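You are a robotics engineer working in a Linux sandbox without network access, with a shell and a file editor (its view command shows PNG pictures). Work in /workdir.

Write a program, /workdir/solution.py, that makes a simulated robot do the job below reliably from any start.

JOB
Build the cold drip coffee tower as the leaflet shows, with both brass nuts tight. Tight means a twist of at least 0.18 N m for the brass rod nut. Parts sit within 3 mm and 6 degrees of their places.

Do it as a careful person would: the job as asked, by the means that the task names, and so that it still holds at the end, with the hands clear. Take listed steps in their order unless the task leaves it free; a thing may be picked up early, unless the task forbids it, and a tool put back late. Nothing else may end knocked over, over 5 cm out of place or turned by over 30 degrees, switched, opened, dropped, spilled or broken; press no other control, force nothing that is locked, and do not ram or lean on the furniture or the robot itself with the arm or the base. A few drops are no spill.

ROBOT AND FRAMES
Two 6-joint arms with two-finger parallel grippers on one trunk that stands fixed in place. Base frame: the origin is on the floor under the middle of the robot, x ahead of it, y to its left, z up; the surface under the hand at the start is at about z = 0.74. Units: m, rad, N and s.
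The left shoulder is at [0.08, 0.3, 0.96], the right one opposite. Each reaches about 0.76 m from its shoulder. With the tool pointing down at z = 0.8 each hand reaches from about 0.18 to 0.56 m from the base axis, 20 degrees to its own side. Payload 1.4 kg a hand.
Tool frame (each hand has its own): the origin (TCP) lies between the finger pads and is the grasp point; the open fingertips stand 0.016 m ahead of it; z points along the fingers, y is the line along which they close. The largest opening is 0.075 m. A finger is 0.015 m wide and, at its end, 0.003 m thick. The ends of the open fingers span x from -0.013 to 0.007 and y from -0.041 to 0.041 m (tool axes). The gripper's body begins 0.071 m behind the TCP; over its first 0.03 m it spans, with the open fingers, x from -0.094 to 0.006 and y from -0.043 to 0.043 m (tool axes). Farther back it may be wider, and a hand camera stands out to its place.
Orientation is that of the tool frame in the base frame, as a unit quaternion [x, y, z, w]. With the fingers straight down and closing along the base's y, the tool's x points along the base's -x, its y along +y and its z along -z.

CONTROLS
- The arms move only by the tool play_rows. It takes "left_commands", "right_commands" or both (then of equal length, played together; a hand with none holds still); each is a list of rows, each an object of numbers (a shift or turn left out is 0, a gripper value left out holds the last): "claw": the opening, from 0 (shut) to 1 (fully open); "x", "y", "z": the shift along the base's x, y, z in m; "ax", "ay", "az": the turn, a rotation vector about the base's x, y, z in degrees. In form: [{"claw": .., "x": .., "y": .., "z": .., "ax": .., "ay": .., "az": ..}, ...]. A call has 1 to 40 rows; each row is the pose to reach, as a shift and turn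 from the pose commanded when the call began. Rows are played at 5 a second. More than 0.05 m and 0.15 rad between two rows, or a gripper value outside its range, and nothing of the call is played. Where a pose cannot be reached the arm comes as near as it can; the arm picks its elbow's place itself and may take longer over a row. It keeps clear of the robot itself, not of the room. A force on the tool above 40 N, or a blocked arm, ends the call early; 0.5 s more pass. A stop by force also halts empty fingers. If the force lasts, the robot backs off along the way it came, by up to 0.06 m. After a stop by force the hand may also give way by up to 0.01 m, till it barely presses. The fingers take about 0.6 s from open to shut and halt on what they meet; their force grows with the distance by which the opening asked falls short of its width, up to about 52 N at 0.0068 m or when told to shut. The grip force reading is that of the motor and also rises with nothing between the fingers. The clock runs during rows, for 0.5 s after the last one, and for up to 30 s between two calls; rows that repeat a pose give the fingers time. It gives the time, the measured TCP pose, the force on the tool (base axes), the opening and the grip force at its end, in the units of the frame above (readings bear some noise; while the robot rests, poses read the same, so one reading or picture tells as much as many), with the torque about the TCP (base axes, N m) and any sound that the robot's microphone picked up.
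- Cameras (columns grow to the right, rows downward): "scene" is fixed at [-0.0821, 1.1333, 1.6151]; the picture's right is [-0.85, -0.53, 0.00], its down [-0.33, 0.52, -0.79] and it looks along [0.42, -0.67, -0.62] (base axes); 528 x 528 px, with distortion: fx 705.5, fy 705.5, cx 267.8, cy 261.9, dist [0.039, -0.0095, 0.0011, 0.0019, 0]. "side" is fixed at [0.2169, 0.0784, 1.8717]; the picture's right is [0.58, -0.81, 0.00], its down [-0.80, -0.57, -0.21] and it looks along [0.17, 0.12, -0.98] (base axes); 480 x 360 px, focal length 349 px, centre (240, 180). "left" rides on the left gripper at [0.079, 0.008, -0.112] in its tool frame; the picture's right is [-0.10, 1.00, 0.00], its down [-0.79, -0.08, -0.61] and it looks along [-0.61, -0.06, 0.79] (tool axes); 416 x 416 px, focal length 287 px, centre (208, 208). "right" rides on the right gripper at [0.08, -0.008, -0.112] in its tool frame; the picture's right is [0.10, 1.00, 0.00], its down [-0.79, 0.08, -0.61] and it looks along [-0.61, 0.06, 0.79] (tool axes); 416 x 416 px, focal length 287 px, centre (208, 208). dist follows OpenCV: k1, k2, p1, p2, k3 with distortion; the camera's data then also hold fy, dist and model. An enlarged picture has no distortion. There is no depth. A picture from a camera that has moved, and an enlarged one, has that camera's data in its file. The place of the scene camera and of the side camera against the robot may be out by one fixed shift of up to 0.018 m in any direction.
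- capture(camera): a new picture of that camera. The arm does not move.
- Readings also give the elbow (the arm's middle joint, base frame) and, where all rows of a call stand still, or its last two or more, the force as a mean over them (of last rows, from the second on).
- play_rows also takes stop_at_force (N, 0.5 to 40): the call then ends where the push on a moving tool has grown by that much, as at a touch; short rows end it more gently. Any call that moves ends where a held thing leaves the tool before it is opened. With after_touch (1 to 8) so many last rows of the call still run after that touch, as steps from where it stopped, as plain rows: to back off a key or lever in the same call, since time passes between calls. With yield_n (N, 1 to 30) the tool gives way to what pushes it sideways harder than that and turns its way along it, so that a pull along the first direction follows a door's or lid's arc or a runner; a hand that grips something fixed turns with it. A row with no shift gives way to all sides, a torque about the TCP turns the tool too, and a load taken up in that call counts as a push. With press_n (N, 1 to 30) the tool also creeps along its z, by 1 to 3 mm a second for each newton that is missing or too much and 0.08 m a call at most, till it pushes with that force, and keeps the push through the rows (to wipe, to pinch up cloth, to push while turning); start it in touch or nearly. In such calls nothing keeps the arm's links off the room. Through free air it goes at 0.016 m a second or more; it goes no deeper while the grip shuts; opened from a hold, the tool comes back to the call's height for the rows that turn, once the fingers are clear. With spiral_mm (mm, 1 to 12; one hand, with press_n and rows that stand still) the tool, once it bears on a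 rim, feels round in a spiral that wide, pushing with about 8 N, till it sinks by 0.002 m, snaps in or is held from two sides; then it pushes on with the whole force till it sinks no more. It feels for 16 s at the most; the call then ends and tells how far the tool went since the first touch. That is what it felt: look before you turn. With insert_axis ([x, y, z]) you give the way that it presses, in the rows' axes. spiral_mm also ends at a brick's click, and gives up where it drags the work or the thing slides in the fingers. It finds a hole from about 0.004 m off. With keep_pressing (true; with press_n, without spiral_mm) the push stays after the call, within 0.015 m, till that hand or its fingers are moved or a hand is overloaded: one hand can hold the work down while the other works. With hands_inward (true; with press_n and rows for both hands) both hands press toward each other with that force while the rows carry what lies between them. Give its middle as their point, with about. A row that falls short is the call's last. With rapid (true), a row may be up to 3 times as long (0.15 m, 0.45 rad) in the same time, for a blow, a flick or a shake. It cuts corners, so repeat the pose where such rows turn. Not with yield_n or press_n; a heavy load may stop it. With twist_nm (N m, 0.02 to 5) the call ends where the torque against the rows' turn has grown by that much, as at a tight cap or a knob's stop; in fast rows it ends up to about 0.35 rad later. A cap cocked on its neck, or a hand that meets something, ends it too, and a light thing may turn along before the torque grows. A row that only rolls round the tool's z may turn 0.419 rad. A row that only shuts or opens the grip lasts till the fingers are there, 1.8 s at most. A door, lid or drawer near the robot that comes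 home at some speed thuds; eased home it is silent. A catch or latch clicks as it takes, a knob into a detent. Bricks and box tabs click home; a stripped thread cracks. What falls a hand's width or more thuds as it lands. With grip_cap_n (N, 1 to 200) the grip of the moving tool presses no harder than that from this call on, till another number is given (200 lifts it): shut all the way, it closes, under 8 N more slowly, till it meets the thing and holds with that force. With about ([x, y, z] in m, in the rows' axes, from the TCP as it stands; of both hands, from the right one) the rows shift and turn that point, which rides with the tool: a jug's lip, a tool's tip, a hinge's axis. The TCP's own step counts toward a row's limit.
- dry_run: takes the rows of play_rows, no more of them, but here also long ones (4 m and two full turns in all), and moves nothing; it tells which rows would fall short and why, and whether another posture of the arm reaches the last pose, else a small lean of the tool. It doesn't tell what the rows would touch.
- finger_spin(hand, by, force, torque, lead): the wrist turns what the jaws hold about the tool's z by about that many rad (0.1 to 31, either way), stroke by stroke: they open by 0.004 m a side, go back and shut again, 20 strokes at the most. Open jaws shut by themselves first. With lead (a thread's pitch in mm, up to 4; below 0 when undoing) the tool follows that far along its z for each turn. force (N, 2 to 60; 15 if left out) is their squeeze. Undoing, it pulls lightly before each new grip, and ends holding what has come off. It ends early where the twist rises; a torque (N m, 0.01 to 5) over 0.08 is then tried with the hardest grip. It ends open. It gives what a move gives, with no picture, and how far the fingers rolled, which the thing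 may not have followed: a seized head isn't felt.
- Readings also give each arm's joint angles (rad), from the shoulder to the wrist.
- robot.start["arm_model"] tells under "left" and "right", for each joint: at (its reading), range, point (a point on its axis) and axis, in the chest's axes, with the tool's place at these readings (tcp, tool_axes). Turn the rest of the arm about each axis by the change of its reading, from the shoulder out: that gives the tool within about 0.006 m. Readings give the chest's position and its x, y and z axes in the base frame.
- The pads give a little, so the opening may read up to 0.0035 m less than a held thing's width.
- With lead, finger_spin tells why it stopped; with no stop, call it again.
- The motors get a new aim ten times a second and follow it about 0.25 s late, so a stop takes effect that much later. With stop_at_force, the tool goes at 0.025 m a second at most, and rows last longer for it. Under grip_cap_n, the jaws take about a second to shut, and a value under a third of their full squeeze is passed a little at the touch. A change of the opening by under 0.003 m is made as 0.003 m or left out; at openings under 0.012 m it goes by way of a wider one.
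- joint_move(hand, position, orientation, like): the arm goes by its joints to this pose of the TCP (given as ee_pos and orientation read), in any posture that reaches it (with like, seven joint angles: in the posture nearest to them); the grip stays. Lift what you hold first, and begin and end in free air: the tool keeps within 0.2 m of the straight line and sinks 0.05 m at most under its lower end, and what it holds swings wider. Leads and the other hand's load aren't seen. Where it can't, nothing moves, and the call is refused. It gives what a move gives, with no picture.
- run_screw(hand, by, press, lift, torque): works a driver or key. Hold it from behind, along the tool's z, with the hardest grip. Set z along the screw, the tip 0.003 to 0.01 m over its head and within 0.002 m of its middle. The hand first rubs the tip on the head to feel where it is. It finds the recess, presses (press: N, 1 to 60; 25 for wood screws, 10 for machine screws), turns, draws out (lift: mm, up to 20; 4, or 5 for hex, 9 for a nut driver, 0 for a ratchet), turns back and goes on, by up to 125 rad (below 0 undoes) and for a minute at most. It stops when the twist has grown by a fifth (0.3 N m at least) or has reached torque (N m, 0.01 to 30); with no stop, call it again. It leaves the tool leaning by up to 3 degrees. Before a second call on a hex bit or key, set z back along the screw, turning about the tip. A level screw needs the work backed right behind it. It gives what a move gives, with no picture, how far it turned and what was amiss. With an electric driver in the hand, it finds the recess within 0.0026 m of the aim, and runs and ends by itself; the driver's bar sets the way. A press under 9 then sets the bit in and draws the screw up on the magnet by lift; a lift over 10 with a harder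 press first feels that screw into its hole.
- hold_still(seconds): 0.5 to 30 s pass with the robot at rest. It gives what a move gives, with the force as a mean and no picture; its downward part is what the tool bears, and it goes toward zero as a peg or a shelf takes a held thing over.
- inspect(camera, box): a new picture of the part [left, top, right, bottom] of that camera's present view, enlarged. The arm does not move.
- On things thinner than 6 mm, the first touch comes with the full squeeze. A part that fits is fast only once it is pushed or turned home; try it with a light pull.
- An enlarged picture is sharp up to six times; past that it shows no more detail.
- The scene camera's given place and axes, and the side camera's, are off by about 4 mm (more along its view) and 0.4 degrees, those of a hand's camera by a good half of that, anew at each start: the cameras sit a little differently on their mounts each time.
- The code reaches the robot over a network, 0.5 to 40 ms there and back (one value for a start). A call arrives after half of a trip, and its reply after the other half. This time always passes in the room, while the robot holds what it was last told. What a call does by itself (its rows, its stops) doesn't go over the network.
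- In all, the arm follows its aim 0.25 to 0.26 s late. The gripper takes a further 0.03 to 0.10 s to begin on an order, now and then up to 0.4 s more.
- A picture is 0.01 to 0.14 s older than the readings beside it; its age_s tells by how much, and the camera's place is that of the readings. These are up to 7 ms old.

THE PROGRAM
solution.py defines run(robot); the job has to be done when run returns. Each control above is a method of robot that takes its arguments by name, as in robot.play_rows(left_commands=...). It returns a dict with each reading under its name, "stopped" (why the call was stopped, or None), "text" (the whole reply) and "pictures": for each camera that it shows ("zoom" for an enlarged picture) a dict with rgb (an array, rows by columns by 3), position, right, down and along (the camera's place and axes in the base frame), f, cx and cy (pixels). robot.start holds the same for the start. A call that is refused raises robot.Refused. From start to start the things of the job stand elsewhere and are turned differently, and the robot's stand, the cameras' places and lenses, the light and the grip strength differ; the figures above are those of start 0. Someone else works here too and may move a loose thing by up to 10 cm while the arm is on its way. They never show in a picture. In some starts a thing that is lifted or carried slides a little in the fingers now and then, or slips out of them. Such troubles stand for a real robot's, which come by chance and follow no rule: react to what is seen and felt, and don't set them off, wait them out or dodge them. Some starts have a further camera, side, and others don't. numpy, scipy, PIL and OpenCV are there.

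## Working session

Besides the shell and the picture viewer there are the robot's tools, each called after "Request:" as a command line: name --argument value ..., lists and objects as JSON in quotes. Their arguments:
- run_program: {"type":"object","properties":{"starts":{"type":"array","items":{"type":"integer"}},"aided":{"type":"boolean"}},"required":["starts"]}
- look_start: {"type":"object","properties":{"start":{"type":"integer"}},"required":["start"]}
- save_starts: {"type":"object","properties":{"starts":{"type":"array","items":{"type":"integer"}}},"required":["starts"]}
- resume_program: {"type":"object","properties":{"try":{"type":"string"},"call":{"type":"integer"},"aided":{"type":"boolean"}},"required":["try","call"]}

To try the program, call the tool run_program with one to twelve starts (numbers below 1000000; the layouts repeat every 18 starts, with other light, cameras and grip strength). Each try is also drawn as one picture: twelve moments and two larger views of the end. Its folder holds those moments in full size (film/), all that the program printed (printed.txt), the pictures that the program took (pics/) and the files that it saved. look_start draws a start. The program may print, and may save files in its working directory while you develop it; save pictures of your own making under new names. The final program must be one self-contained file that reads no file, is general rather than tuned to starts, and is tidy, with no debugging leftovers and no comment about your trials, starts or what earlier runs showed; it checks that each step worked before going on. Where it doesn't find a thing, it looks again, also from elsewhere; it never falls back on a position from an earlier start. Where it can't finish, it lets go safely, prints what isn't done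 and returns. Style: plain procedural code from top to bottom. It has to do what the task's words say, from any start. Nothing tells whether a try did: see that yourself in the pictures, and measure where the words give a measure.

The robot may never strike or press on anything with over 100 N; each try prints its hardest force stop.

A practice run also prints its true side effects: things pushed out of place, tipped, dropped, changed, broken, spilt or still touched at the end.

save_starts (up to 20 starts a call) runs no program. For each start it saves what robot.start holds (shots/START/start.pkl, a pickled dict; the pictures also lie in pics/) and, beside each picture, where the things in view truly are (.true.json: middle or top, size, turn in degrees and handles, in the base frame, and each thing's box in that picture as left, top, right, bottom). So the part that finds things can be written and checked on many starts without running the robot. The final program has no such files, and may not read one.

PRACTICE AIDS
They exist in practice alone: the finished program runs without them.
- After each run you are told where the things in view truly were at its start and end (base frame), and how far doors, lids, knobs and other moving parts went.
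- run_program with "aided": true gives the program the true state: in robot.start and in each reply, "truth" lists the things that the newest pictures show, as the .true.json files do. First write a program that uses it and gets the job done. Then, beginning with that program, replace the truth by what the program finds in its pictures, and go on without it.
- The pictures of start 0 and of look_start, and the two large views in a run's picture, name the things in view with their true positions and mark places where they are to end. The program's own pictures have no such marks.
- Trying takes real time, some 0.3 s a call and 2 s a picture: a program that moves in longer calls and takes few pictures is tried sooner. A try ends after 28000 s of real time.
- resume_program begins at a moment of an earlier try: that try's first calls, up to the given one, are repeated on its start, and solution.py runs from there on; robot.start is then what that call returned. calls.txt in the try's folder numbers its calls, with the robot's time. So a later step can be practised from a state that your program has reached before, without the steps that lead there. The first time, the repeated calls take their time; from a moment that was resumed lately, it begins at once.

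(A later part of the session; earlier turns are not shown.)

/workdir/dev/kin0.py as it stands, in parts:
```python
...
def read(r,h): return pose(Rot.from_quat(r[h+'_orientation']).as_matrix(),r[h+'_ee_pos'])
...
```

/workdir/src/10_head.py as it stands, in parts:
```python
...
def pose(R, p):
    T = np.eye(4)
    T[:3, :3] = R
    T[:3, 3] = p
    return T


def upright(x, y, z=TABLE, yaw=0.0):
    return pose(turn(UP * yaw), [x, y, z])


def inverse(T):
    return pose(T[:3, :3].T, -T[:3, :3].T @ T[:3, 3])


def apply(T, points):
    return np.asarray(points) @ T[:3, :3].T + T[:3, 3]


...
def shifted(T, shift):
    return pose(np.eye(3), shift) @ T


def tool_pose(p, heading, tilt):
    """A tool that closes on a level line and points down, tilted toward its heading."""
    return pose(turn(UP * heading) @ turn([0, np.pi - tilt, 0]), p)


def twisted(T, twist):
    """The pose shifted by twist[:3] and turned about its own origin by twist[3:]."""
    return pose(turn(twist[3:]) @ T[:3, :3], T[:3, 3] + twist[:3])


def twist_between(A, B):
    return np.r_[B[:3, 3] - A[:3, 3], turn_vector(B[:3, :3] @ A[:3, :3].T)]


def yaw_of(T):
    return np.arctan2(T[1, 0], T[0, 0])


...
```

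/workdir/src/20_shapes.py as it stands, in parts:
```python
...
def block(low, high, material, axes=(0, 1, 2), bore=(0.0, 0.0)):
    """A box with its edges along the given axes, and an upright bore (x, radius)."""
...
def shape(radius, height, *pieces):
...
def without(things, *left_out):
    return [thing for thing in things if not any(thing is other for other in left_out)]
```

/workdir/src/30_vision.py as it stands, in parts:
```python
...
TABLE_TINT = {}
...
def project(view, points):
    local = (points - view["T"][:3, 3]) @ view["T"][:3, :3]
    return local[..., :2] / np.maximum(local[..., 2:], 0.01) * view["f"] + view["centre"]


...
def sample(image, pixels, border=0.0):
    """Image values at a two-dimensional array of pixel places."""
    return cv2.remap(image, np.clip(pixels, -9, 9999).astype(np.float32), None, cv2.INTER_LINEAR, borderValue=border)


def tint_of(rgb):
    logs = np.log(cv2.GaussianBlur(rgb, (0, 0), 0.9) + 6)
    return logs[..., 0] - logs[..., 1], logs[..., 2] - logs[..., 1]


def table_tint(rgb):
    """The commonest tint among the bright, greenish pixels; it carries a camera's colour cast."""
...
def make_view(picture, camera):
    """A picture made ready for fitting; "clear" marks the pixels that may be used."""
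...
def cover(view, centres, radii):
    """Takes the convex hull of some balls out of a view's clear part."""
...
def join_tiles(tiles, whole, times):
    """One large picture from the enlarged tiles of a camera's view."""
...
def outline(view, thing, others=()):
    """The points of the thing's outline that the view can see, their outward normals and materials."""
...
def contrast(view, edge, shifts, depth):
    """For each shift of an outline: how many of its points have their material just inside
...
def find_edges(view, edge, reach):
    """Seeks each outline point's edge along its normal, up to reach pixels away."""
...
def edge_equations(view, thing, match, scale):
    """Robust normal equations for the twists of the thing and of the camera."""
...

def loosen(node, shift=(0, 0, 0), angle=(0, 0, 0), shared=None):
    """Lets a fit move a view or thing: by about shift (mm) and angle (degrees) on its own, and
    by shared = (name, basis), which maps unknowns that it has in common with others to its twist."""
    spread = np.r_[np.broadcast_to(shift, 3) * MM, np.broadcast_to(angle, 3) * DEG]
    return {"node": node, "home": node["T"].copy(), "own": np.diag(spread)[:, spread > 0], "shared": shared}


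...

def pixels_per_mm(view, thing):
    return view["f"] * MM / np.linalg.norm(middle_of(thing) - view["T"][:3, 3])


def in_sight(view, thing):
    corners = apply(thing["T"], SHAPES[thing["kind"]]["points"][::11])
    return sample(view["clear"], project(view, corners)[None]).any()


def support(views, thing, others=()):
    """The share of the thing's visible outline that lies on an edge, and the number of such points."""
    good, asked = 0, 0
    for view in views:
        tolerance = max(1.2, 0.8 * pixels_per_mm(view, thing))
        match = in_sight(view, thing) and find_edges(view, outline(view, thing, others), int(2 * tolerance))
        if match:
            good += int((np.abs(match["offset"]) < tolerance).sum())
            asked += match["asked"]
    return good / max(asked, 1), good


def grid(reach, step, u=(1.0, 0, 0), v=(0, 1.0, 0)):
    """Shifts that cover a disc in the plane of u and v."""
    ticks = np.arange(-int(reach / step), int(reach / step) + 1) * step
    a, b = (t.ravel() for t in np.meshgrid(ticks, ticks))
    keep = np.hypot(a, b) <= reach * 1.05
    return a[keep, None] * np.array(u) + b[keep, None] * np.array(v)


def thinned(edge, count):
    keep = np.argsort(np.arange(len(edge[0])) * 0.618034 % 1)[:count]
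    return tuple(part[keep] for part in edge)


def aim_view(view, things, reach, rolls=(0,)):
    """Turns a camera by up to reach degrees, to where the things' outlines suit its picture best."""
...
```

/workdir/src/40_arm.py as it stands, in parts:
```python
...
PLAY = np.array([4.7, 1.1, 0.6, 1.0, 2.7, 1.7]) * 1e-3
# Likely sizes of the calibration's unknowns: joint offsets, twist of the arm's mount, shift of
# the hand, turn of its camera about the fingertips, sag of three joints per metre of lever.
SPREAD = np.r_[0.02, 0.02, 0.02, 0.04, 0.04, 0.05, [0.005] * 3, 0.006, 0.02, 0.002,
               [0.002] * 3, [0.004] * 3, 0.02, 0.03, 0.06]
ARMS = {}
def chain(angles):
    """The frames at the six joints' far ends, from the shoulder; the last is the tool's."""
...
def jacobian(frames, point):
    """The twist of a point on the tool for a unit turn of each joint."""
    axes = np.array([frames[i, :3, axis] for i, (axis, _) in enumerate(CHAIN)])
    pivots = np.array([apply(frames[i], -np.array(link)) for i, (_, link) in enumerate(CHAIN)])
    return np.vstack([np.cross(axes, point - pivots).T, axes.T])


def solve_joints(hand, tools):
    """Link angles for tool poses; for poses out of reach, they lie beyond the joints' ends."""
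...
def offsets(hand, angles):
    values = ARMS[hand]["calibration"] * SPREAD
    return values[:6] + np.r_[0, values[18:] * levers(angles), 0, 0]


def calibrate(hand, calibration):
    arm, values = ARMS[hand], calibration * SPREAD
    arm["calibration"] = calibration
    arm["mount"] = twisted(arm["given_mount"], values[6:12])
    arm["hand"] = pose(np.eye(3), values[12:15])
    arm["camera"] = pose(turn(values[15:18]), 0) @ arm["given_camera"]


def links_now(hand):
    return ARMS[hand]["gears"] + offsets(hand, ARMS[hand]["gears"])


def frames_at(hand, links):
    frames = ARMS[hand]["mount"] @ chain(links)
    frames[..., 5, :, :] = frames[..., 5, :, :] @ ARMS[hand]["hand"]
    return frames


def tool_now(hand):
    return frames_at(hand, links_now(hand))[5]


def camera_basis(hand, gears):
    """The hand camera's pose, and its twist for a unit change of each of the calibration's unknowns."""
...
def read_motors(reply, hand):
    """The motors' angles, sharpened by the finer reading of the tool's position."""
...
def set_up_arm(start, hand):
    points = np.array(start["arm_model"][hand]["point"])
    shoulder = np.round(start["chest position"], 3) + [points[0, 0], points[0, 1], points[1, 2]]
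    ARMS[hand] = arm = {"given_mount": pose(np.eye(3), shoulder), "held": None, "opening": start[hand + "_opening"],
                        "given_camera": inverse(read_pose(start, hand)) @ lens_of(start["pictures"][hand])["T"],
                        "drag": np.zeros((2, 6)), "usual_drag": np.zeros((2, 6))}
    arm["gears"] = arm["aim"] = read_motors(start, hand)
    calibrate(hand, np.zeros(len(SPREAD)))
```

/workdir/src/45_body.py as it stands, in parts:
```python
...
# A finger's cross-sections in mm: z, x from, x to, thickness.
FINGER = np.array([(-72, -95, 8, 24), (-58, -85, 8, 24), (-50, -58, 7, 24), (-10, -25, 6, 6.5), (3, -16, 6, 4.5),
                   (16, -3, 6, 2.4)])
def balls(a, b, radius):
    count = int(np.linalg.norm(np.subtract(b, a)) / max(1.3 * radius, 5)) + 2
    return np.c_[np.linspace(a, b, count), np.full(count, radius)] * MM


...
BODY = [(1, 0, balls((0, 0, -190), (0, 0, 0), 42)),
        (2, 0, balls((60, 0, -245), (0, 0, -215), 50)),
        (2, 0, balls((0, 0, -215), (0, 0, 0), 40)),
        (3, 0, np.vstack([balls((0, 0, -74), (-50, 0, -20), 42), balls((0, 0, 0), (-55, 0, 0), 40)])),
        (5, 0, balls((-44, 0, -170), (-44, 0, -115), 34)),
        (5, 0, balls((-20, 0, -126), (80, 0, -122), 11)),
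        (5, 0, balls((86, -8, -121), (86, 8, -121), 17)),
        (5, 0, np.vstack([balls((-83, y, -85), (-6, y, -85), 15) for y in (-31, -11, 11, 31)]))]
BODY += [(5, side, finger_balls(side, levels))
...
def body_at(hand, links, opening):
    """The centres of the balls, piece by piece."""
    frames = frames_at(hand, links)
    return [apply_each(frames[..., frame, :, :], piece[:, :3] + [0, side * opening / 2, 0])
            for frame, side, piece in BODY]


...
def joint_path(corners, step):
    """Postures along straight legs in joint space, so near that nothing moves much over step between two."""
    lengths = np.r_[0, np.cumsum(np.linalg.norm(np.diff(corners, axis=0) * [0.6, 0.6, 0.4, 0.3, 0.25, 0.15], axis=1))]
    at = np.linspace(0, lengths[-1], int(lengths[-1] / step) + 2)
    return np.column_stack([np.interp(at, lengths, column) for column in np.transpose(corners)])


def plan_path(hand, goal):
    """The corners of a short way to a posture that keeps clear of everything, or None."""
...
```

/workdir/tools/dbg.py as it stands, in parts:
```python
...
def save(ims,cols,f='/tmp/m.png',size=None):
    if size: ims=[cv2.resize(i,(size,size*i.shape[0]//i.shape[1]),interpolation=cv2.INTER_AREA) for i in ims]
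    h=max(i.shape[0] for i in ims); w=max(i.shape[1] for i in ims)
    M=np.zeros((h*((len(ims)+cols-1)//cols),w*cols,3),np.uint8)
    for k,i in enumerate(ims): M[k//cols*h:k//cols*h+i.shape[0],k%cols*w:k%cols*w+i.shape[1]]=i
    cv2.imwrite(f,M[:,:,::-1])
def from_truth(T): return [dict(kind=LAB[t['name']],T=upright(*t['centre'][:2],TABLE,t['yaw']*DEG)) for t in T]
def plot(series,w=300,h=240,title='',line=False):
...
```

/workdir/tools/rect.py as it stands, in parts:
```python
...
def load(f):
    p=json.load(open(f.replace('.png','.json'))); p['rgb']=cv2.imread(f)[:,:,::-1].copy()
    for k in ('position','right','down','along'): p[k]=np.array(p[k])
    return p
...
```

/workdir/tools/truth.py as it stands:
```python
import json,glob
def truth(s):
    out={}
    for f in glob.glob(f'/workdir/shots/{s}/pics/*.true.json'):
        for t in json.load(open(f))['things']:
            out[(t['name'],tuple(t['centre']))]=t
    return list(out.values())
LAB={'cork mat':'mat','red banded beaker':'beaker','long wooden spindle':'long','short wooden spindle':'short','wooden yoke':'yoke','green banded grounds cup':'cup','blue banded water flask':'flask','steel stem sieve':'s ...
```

View /tmp/m.png

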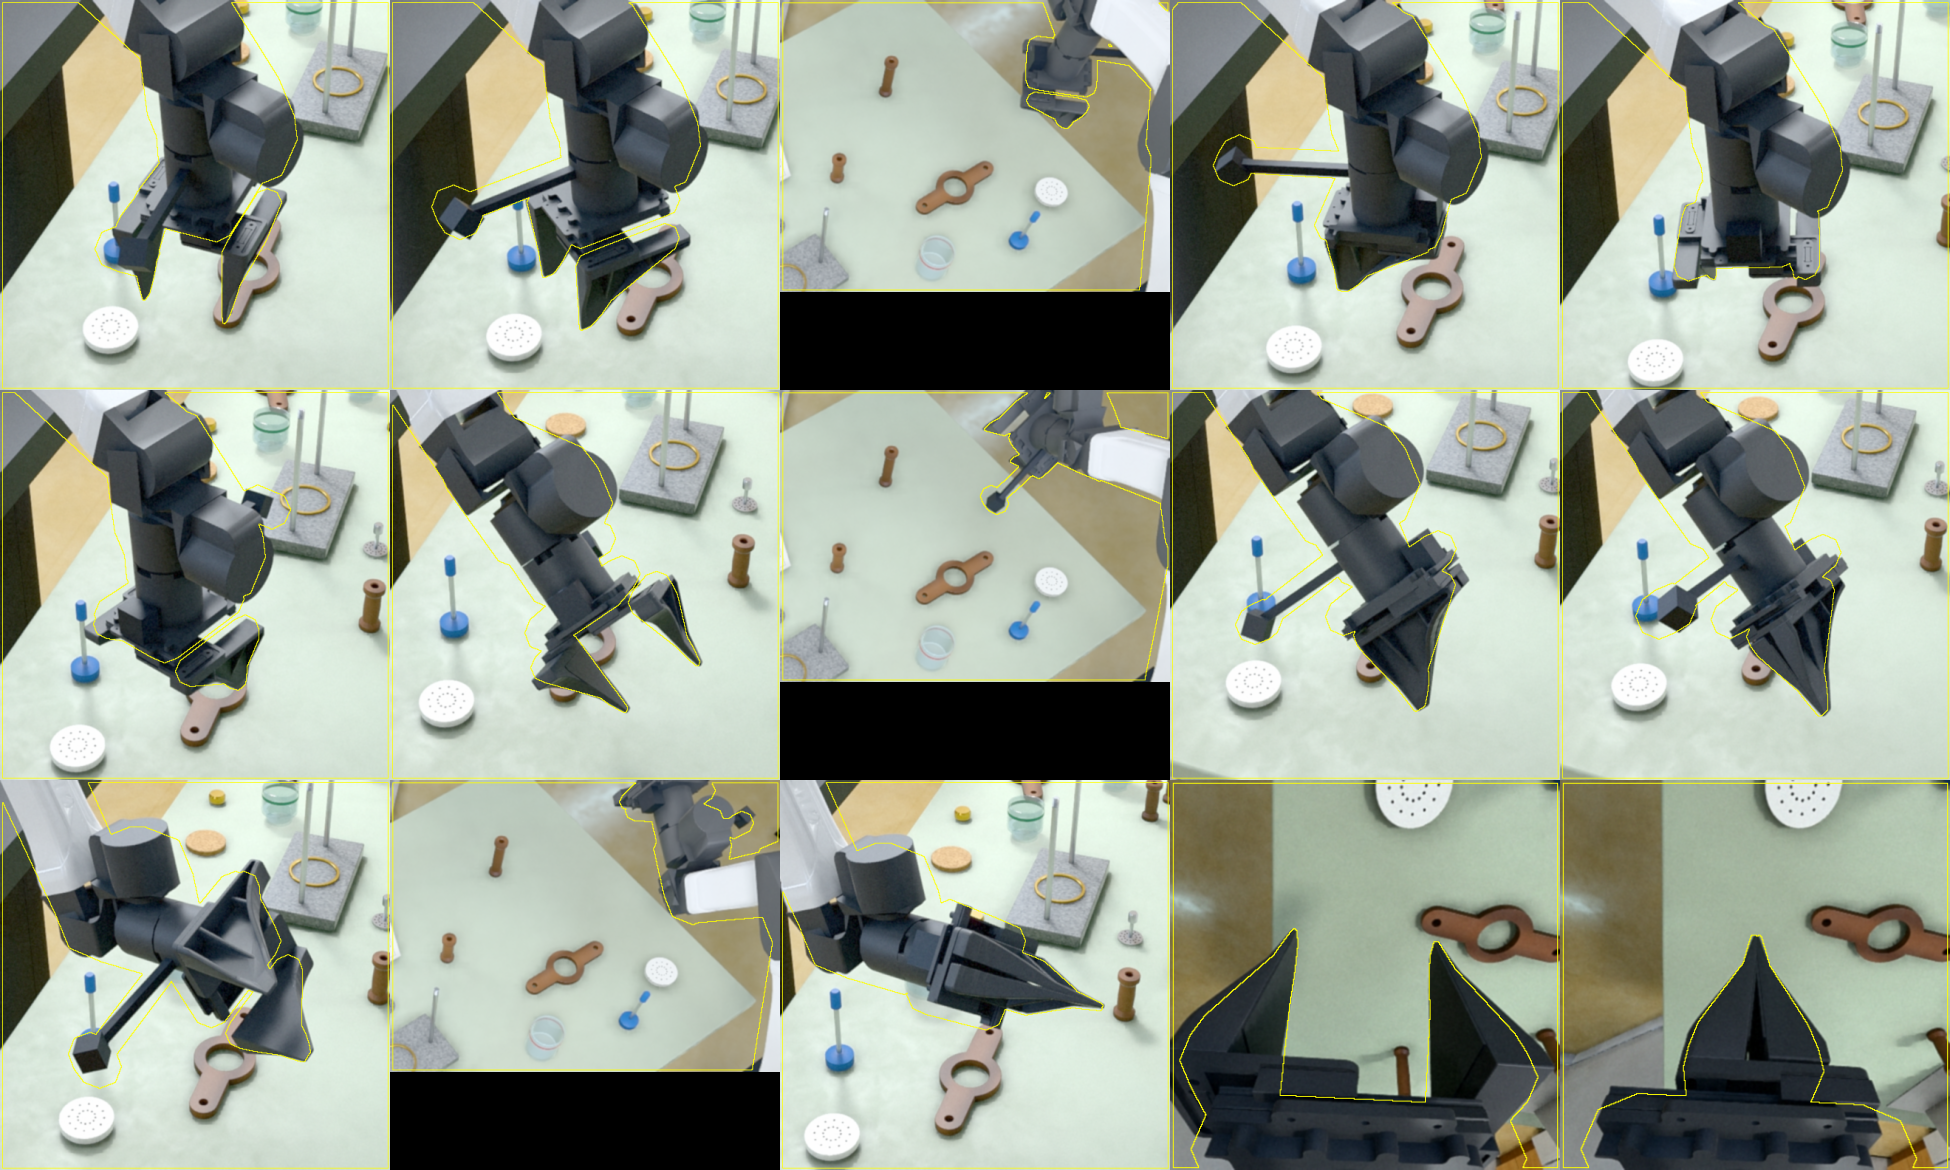

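```bash
cd /workdir; python3 - <<'E'
f='/workdir/src/45_body.py'; s=open(f).read()
s=s.replace('''        (5, 0, balls((-20, 0, -126), (80, 0, -122), 11)),
        (5, 0, balls((86, -8, -121), (86, 8, -121), 17)),
        (5, 0, np.vstack([balls((-83, y, -85), (-6, y, -85), 15) for y in (-31, -11, 11, 31)]))]''','''        (5, 0, balls((-20, 0, -126), (80, 0, -123), 10)),
        (5, 0, balls((85, -8, -122), (85, 8, -122), 16)),
        (5, 0, np.vstack([balls((-80, y, -85), (-9, y, -85), 15) for y in (-31, -11, 11, 31)]
                         + [balls((x, -41, -70), (x, 41, -70), 8) for x in (-87, -1)]))]''')
s=s.replace("(-58, -85, 8, 24)","(-60, -95, 8, 24)")
open(f,'w').write(s)
f='/workdir/src/40_arm.py'; s=open(f).read()
s=s.replace("[0.002] * 3, [0.004] * 3","0.002, 0.002, 0.005, [0.004] * 3")
s=s.replace('''"drag": np.zeros((2, 6)), "usual_drag": np.zeros((2, 6))}''','''"drag": DRAG.copy()}''')
s=s.replace('''# Likely sizes''','''# How far a motor's aim has to lead its joint to overcome friction, turning up and turning down.
DRAG = np.array([[12, 25, 17, 23, 24, 21], [-12, -25, -24, -26, -23, -20]]) * 1e-3
# Likely sizes''')
open(f,'w').write(s)
E
cat > src/50_motion.py <<'E'
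# ---------------------------------------------------------------- moving an arm

FULL_OPENING = 0.075


def take_readings(reply):
    for hand, arm in ARMS.items():
        motors = read_motors(reply, hand)
        arm["gears"] = motors - PLAY * np.clip((arm["aim"] - motors) / 0.012, -1, 1)
        arm["opening"] = reply[hand + "_opening"]
        if arm["held"]:
            arm["held"]["T"] = tool_now(hand) @ arm["grip"]


def play(robot, hand, aims, opening=None, **options):
    """Plays the motors' aims as rows. Tells whether they all ran."""
    arm = ARMS[hand]
    steps = [arm["aim"]]
    for aim in aims:
        jump = twist_between(chain(steps[-1])[5], chain(aim)[5])
        count = int(max(np.linalg.norm(jump[:3]) / 0.046, np.linalg.norm(jump[3:]) / 0.14)) + 1
        steps += list(np.linspace(steps[-1], aim, count + 1)[1:])
    claw = {} if opening is None else {"claw": float(np.clip(opening / FULL_OPENING, 0, 1))}
    for first in range(0, len(steps) - 1, 40):
        batch = steps[first:first + 41]
        tools = chain(batch)[:, 5]
        twists = [twist_between(tools[0], tool) / [1, 1, 1, DEG, DEG, DEG] for tool in tools[1:]]
        rows = [dict(zip(("x", "y", "z", "ax", "ay", "az"), twist.tolist()), **claw) for twist in twists]
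        reply = robot.play_rows(**{hand + "_commands": rows}, **options)
        arm["aim"] = read_motors(reply, hand) if reply["stopped"] else batch[-1]
        take_readings(reply)
        if reply["stopped"]:
            return False
    return True


def follow(robot, hand, path, opening=None, free=True):
    """Takes the links along a path, each motor's aim leading its joint by that joint's drag.
    In free air, the lag that is left at the end tells the drag anew."""
    arm = ARMS[hand]
    anchor = links_now(hand)
    lead = np.clip(arm["aim"] - arm["gears"], 0.7 * arm["drag"][1], 0.7 * arm["drag"][0])
    zero = arm["gears"] - anchor + offsets(hand, anchor)
    way, aims = np.zeros(6), []
    for links in path:
        moves = np.abs(links - anchor) > 0.0008
        way = np.where(moves, np.sign(links - anchor), way)
        anchor = np.where(moves, links, anchor)
        lead = np.select([way > 0, way < 0], arm["drag"], lead)
        aims.append(zero + anchor - offsets(hand, anchor) + lead)
    done = play(robot, hand, aims + aims[-1:], opening)
    if done and free:
        lag = np.clip((arm["aim"] - arm["gears"]) / DRAG, 0.1, 2.5) * DRAG
        arm["drag"] = np.where([way > 0, way < 0], lag, arm["drag"])
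    return done


def eased(length):
    """Marks from 0 to length, at most 1 apart and closer at both ends."""
    count = int(length) + 4
    speeds = np.minimum(1, np.minimum(np.arange(1, count + 1) / 2.5, np.arange(count, 0, -1) ** 1.5 / 8))
    return np.cumsum(speeds) / speeds.sum() * length


def travel(robot, hand, goal, opening=None):
    """Goes to a posture by a way that keeps clear of everything. Tells whether it got there."""
    corners = plan_path(hand, goal)
    if corners is None:
        return False
    path = joint_path(corners, 0.008)
    tools = frames_at(hand, path)[:, 5]
    steps = np.array([twist_between(a, b) for a, b in zip(tools, tools[1:])])
    rows = np.r_[0, np.cumsum((np.linalg.norm(steps.reshape(-1, 2, 3), axis=2) / [0.04, 0.125]).max(1))]
    ARMS[hand]["drag"] = DRAG.copy()
    return follow(robot, hand, np.column_stack([np.interp(eased(rows[-1]), rows, q) for q in path.T]), opening)


def glide(robot, hand, target, step=0.015, free=True):
    """Takes the tool along a straight line to a pose."""
    start = tool_now(hand)
    twist = twist_between(start, target)
    count = int(max(np.linalg.norm(twist[:3]) / step, np.linalg.norm(twist[3:]) / 0.08)) + 1
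    tools = np.array([twisted(start, twist * (k + 1) / count) for k in range(count)])
    return follow(robot, hand, solve_joints(hand, tools), free=free)


def settle(robot, hand, target, point=(0, 0, 0.01), tolerance=0.5 * MM):
    """Brings the tool to a pose; the last millimetres across, for a point on the tool, by the wrist alone."""
    for _ in range(5):
        miss = twist_between(tool_now(hand), target)
        if abs(miss[2]) < 1.5 * MM and np.linalg.norm(miss * [1, 1, 0, 0.2, 0.2, 0.1]) < 3.5 * MM:
            break
        if not glide(robot, hand, target):
            return False
    weights = np.array([1, 1, 0.15, 0.02, 0.02, 0.06])
    for _ in range(8):
        links = links_now(hand)
        frames = frames_at(hand, links)
        miss = twist_between(frames[5] @ pose(np.eye(3), point), target @ pose(np.eye(3), point)) * weights
        J = jacobian(frames, apply(frames[5], point))[:, 3:] * weights[:, None]
        step = np.linalg.solve(J.T @ J + 0.0005 * np.eye(3), J.T @ miss)
        if np.linalg.norm(J @ step) < tolerance:
            break
        step[np.linalg.norm(J * step, axis=0) < 0.4 * tolerance] = 0
        if not follow(robot, hand, [links + np.r_[0, 0, 0, step]]):
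            return False
    return True


def set_opening(robot, hand, opening, force=200):
    return play(robot, hand, [ARMS[hand]["aim"]] * 2, opening, grip_cap_n=force)


def park_posture(hand):
    return solve_joints(hand, tool_pose([0.12, 0.58 * SIDE[hand], 1.03], 78 * DEG * SIDE[hand], 15 * DEG))


def anchor_aim(robot, hand, aim):
    """Rows count from the commanded pose; a joint move makes that pose known."""
    tool = ARMS[hand]["given_mount"] @ chain(aim)[5]
    reply = robot.joint_move(hand=hand, position=tool[:3, 3].tolist(),
                             orientation=Rotation.from_matrix(tool[:3, :3]).as_quat().tolist())
    ARMS[hand]["aim"] = aim
    take_readings(reply)


def park(robot, hand):
    goal = park_posture(hand)
    return np.abs(links_now(hand) - goal).max() < 0.2 or travel(robot, hand, goal)


E
cat > src/60_survey.py <<'E'
# ---------------------------------------------------------------- finding the things

FIXED_CAMERAS = {}
HAND_LENSES = {}
SEARCH_ORDER = ("leaflet", "base", "yoke", "yoke", "long", "long", "short", "short", "mat", "lid", "spreader",
                "valve", "flask", "beaker", "cup", "nut", "nut", "sieve")
SEARCH_YAWS = {"leaflet": range(-48, 49, 4), "base": range(0, 180, 8), "yoke": range(0, 180, 10)}
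TABLE_MIDDLE, TABLE_REACH = np.array([0.55, 0.0, TABLE]), 0.85
# Places of the left hand (x, y, z, heading, tilt) from which its camera sweeps its half of the table.
OVERLOOKS = ((0.24, 0.55, 1.04, 35, 5), (0.44, 0.56, 1.04, 5, 15), (0.52, 0.48, 1.05, -50, 28),
             (0.27, 0.36, 1.04, -5, 0), (0.48, 0.30, 1.04, -50, 18), (0.36, 0.28, 1.04, -85, 10),
             (0.28, 0.12, 1.04, 0, 5), (0.46, 0.08, 1.07, -25, 28), (0.42, 0.18, 1.04, 50, 15))


def lens_now(camera):
    if camera in FIXED_CAMERAS:
        return FIXED_CAMERAS[camera]
    return dict(HAND_LENSES[camera], T=tool_now(camera) @ ARMS[camera]["camera"])


def hide_arms(view):
    for hand in HANDS:
        for centres, (_, _, piece) in zip(body_at(hand, links_now(hand), ARMS[hand]["opening"]), BODY):
            cover(view, centres, piece[:, 3] * 1.15 + (1 if hand == view["camera"] else 2) * MM)
    return view


def take_view(robot, camera, centre=None, radius=0.0):
    """A new view of a camera, or an enlarged one of a ball round centre."""
    lens = lens_now(camera)
    share = 1.0
    if centre is not None:
        share = 2 * radius * lens["f"] / np.linalg.norm(centre - lens["T"][:3, 3]) / lens["size"].min()
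    if share > 0.8 and camera in HANDS:
        picture = robot.capture(camera=camera)["pictures"][camera]
    else:
        half = lens["size"] * np.clip(share, 1 / 6, 0.8) / 2
        middle = np.clip(project(lens, centre), half, lens["size"] - half)
        box = np.r_[middle - half, middle + half].round().astype(int).tolist()
        picture = robot.inspect(camera=camera, box=box)["pictures"]["zoom"]
    view = dict(make_view(picture, camera), T=lens["T"].copy())
    if camera in HANDS:
        view["gears"] = ARMS[camera]["gears"]
    return hide_arms(view)


def take_mosaic(robot, camera):
    """A fixed camera's whole view, three times as sharp."""
    w, h = (FIXED_CAMERAS[camera]["size"] // 3).tolist()
    tiles = [robot.inspect(camera=camera, box=[w * i, h * j, w * (i + 1), h * (j + 1)])["pictures"]["zoom"]
             for j in range(3) for i in range(3)]
    view = make_view(join_tiles(tiles, robot.start["pictures"][camera], 3), camera)
    return hide_arms(dict(view, T=FIXED_CAMERAS[camera]["T"].copy()))


def likely_places(view, kind, centre, reach):
    """The few places on the table where a view looks most like a thing of this kind, with their scores."""
    form = SHAPES[kind]
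    step = max(2.5 * MM, form["radius"] / 25)
    shifts, surroundings = grid(17 * step, step), grid(17 * step + min(form["radius"], 0.03), step)
    level, found = form["pieces"][0].mean(0), []
    for spot in centre + grid(reach + 8 * step, 24 * step):
        pixels = project(view, spot + level + surroundings)[None]
        if spot[0] < 0.15 or (sample(view["maps"][form["material"][0]], pixels) * sample(view["clear"], pixels) > 0.4).sum() < 8:
            continue
        for yaw in SEARCH_YAWS.get(kind, [0]):
            thing = {"kind": kind, "T": upright(*spot, yaw * DEG)}
            edge = thinned(outline(view, thing), 70)
            hits, clear = contrast(view, edge, shifts, step)
            scores = hits / np.maximum(clear, 0.7 * (edge[2] != STEEL).sum() + 1)
            found.append((scores.max(), shifted(thing["T"], shifts[scores.argmax()])))
    return found


def hunt(views, kind, centre=TABLE_MIDDLE, reach=TABLE_REACH):
    """Seeks a thing that stands on the table, in what the known things leave of the views."""
    views = [dict(view, clear=view["clear"].copy()) for view in views]
    for view in views:
        for thing in THINGS + [TRUNK]:
            for piece in SHAPES[thing["kind"]]["pieces"]:
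                cover(view, apply(thing["T"], piece), 0.8 * MM)
    places = [place for view in views for place in likely_places(view, kind, centre, reach)]
    best, best_share, tried = None, 0.0, []
    for score, T in sorted(places, key=lambda place: -place[0]):
        if score > 0.1 and len(tried) < 5 and all(np.linalg.norm(T[:3, 3] - p) > 0.02 for p in tried):
            tried.append(T[:3, 3])
            thing = {"kind": kind, "T": T, "loose": kind not in ("leaflet", "base")}
            size = max(1.0, SHAPES[kind]["radius"] / 0.08)
            fit(views, [thing], [on_table(thing, 10 * size)], np.array([4, 3, 2, 1.5]) * size)
            share, count = support(views, thing)
            if share * count / (count + 10) > best_share:
                best, best_share = thing, share * count / (count + 10)
    return best if best_share > 0.45 else None


def on_table(thing, shift):
    return loosen(thing, (shift, shift, 0), (0, 0, shift * (thing["kind"] in SEARCH_YAWS)))


def missing_kinds():
    kinds = list(SEARCH_ORDER)
    for thing in THINGS:
        kinds.remove(thing["kind"])
    return kinds


def hunt_missing(views):
    for kind in missing_kinds():
        thing = hunt(views, kind)
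        if thing:
            THINGS.append(thing)


def landmarks():
    return [thing for thing in THINGS if thing["kind"] != "leaflet"]


def surroundings():
    return THINGS + [TRUNK]


def register(view, reach, rolls):
    """Turns and shifts one view onto the known things. Tells whether it then suits them."""
    aim_view(view, landmarks(), reach, rolls)
    fit([view], landmarks(), [loosen(view, 15, 2)], (10, 8, 6, 4, 3), surroundings())
    supports = [support([view], thing, surroundings(), 2.5) for thing in landmarks()]
    return sum(share > 0.6 and count > 25 for share, count in supports) >= 4


def adjust_all(views, reaches):
    """Fits the things' places, the fixed cameras and both arms' calibrations to all views at once."""
    loose = [on_table(thing, 40) for thing in landmarks()]
    for view in views:
        if view["camera"] in HANDS:
            hand = view["camera"]
            camera, basis = camera_basis(hand, view["gears"])
            loose.append(loosen(view, 0.6, 0.12, (hand, basis)))
            loose[-1].update(home=camera, prior=-ARMS[hand]["calibration"])
        else:
            loose.append(loosen(view, 20, 1))
    changes = fit(views, landmarks(), loose, reaches, surroundings())
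    for hand, change in changes.items():
        calibrate(hand, ARMS[hand]["calibration"] + change)


E
python3 - <<'E'
f='/workdir/src/30_vision.py'; s=open(f).read()
a=s.index('def loosen'); b=s.index('def pixels_per_mm')
s=s[:a]+'''def loosen(node, shift=0, angle=0, shared=None):
    """Lets a fit move a view or thing by about shift (mm) and angle (degrees), and by unknowns that it
    shares with others: shared = (their name, their values so far, its twist for a unit change of each)."""
    spread = np.r_[np.broadcast_to(shift, 3) * MM, np.broadcast_to(angle, 3) * DEG]
    return {"node": node, "home": node["T"].copy(), "own": np.diag(spread)[:, spread > 0], "shared": shared}


def match_edges(views, things, reach, others):
    matches = []
    for view in views:
        hiding = [thing for thing in without(others, *things) + things if thing is TRUNK or in_sight(view, thing)]
        for thing in things:
            if in_sight(view, thing):
                pixels = max(2, int(round(reach * pixels_per_mm(view, thing))))
                match = find_edges(view, outline(view, thing, hiding), pixels)
                if match and len(match["points"]) > 3:
                    match["local"] = apply(inverse(thing["T"]), match["points"])
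                    matches.append((view, thing, match, pixels))
    return matches


def fit(views, things, loose, reaches, others=()):
    """Moves the loose views and things till the outlines lie on the pictures' edges.
    reaches: how far (mm) each round seeks the edges. Returns the changes of the shared unknowns."""
    prior, shared, links = np.zeros(0), {}, {}
    for item in loose:
        index, basis = len(prior) + np.arange(item["own"].shape[1]), item["own"]
        prior = np.r_[prior, np.zeros(len(index))]
        if item["shared"]:
            name, values, common = item["shared"]
            if name not in shared:
                shared[name] = len(prior) + np.arange(len(values))
                prior = np.r_[prior, -values]
            index, basis = np.r_[index, shared[name]], np.c_[basis, common]
        links[id(item["node"])] = index, basis
    fixed = np.zeros(0, int), np.zeros((6, 0))
    x = np.zeros(len(prior))
    for reach in reaches:
        matches = match_edges(views, things, reach, others)
        for share in (1.0, 0.6, 0.45):
            H, g = np.eye(len(prior)), prior.copy()
            moved = {id(item["node"]): twist_between(item["home"], item["node"]["T"]) for item in loose}
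            for view, thing, match, pixels in matches:
                (i, A), (j, B) = links.get(id(thing), fixed), links.get(id(view), fixed)
                basis, index = np.block([[A, np.zeros_like(B)], [np.zeros_like(A), B]]), np.r_[i, j]
                normal, gradient = edge_equations(view, thing, match, share * pixels)
                so_far = np.r_[moved.get(id(thing), np.zeros(6)), moved.get(id(view), np.zeros(6))]
                H[np.ix_(index, index)] += basis.T @ normal @ basis
                g[index] += basis.T @ (gradient + normal @ so_far)
            x = np.linalg.solve(H, g)
            for item in loose:
                index, basis = links[id(item["node"])]
                item["node"]["T"] = twisted(item["home"], basis @ x[index])
    return {name: x[index] for name, index in shared.items()}


'''+s[b:]
s=s.replace("def support(views, thing, others=()):","def support(views, thing, others=(), within=0.8):").replace("0.8 * pixels_per_mm(view, thing))","within * pixels_per_mm(view, thing))")
open(f,'w').write(s)
f='/workdir/src/60_survey.py'; s=open(f).read()
s=s.replace('''            loose.append(loosen(view, 0.6, 0.12, (hand, basis)))
            loose[-1].update(home=camera, prior=-ARMS[hand]["calibration"])
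''','''            loose.append(dict(loosen(view, 0.6, 0.12, (hand, ARMS[hand]["calibration"], basis)), home=camera))
''').replace("shifts, surroundings = grid","shifts, patch = grid").replace("spot + level + surroundings","spot + level + patch")
open(f,'w').write(s)
E
cat > /tmp/a.py <<'E'
exec(open('/workdir/tools/dbg.py').read())
_sup=support
for s in (7,13,3):
    L=pickle.load(open(f'runs/006_start{s}/log.pkl','rb')); TR=from_truth(L['start']['truth'])
    for c in ('scene','side'):
        TABLE_TINT[c]=table_tint(L['start']['pictures'][c]['rgb']); THINGS.clear()
        v=make_view(join_tiles(L['tiles'][c],L['start']['pictures'][c],3),c); out=[]; t0=time.time()
        for kind in SEARCH_ORDER:
            S=[]
            def support(*a): r=_sup(*a); S.append(r[0]*r[1]/(r[1]+10)); return r
            t=hunt([v],kind); S=sorted(S)[::-1]+[0,0]
            if t: THINGS.append(t)
            e=min([np.linalg.norm(t['T'][:2,3]-o['T'][:2,3])*1e3 for o in TR if o['kind']==kind]+[999]) if t else -1
            out.append('%s %.0f/%.0f e%.0f'%(kind[:4],S[0]*100,S[1]*100,e))
        print(s,c,'%.0fs'%(time.time()-t0),', '.join(out),[(t['T'][:2,3],round(yaw_of(t['T'])/DEG)) for t in THINGS[:2]])
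E
python3 /tmp/a.py
```

```text
7 scene 80s leaf 79/79 e999, base 90/42 e999, yoke 92/83 e15, yoke 83/16 e16, long 89/89 e17, long 89/52 e18, shor 90/85 e21, shor 85/28 e16, mat 86/58 e238, lid 52/34 e218, spre 49/45 e291, valv 71/9 e19, flas 71/7 e13, beak 62/13 e18, cup 63/3 e12, nut 74/62 e15, nut 62/23 e14, siev 77/38 e17 [(array([0.72, 0.07]), 3), (array([0.77, 0.19]), 92)]
7 side 53s leaf 83/83 e999, base 70/25 e999, yoke 94/94 e10, yoke 94/15 e10, long 90/90 e10, long 90/44 e10, shor 88/85 e10, shor 85/27 e11, mat 87/48 e11, lid 85/32 e10, spre 75/56 e10, valv 72/23 e10, flas 0/0 e-1, beak 47/0 e10, cup 0/0 e-1, nut 81/62 e11, nut 62/26 e9, siev 83/32 e10 [(array([0.73, 0.07]), 2), (array([0.51, 0.12]), 90)]
13 scene 47s leaf 89/89 e999, base 63/45 e999, yoke 78/64 e38, yoke 64/17 e21, long 90/74 e17, long 74/49 e35, shor 90/89 e34, shor 89/14 e22, mat 77/53 e554, lid 55/52 e515, spre 51/36 e26, valv 87/18 e23, flas 62/13 e40, beak 68/12 e26, cup 61/27 e36, nut 59/41 e36, nut 41/27 e-1, siev 66/47 e27 [(array([0.68, 0.12]), -2), (array([ 0.76, -0.05]), 178)]
13 side 53s leaf 86/86 e999, base 70/27 e999, yoke 92/87 e10, yoke 87/20 e7, long 91/90 e9, long 90/44 e5, shor 89/84 e7, shor 84/32 e5, mat 89/87 e518, lid 42/19 e-1, spre 85/35 e12, valv 77/23 e11, flas 43/0 e-1, beak 46/0 e9, cup 41/0 e-1, nut 81/58 e7, nut 58/13 e8, siev 82/19 e6 [(array([0.68, 0.09]), -2), (array([0.5, 0. ]), 89)]
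3 scene 56s leaf 90/90 e999, base 86/75 e999, yoke 90/84 e15, yoke 84/16 e11, long 91/90 e12, long 90/46 e11, shor 89/78 e15, shor 78/16 e12, mat 77/46 e11, lid 73/44 e9, spre 74/62 e16, valv 83/9 e13, flas 61/7 e13, beak 60/20 e13, cup 57/4 e13, nut 47/39 e9, nut 39/20 e-1, siev 67/40 e11 [(array([0.7 , 0.13]), 6), (array([0.83, 0.27]), 96)]
3 side 59s leaf 86/86 e999, base 85/27 e999, yoke 89/85 e8, yoke 85/18 e6, long 90/89 e7, long 89/45 e4, shor 86/84 e9, shor 84/26 e5, mat 85/76 e7, lid 68/30 e8, spre 85/25 e4, valv 64/10 e4, flas 0/0 e-1, beak 43/0 e-1, cup 51/0 e9, nut 81/81 e7, nut 81/31 e9, siev 65/26 e6 [(array([0.71, 0.14]), 6), (array([0.51, 0.12]), 90)]
```

```bash
cd /workdir; cat > /tmp/b.py <<'E'
exec(open('/workdir/tools/dbg.py').read())
D={k:[] for k in ('mat','lid','nut','yoke','long','table')}
def add(v,pic,TR,c):
    a,b=tint_of(pic.astype(np.float32)); a-=TABLE_TINT[c][0]; b-=TABLE_TINT[c][1]; F=np.dstack([a,b,np.log(v['rgb'][...,0]+6)]).astype(np.float32)
    lev=np.median(F[...,2][np.hypot(a,b)<.04])
    for t in TR:
        if t['kind'] in D and in_sight(v,t):
            fit([v],[t],[on_table(t,10)],(6,4,3),TR)
            if support([v],t,TR,1.5)[0]<.6: continue
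            P,N,_=thinned(outline(v,t,TR),12)
            D[t['kind']]+=list(sample(F,project(v,P-N*4*MM)[None])[0]-[0,0,lev])
            if t['kind']=='long': D['table']+=list(sample(F,project(v,P+N*15*MM)[None])[0]-[0,0,lev])
for s in range(18):
    S=pickle.load(open(f'shots/{s}/start.pkl','rb'))
    from truth import truth
    for c in ('scene','side'):
        TABLE_TINT[c]=table_tint(S['pictures'][c]['rgb']); v=make_view(S['pictures'][c],c); TR=from_truth(truth(s))
        aim_view(v,TR,2.2); add(v,S['pictures'][c]['rgb'],TR,c)
D={k:np.array(x) for k,x in D.items()}
save([plot([(x[:,0],x[:,1]) for x in D.values()],700,600),plot([(x[:,0],x[:,2]) for x in D.values()],700,600)],2)
print(np.percentile(np.hypot(*D['table'][:,:2].T),[25,50,75,85]))
E
python3 /tmp/b.py
```

```text
[0.01 0.01 0.02 0.02]
```

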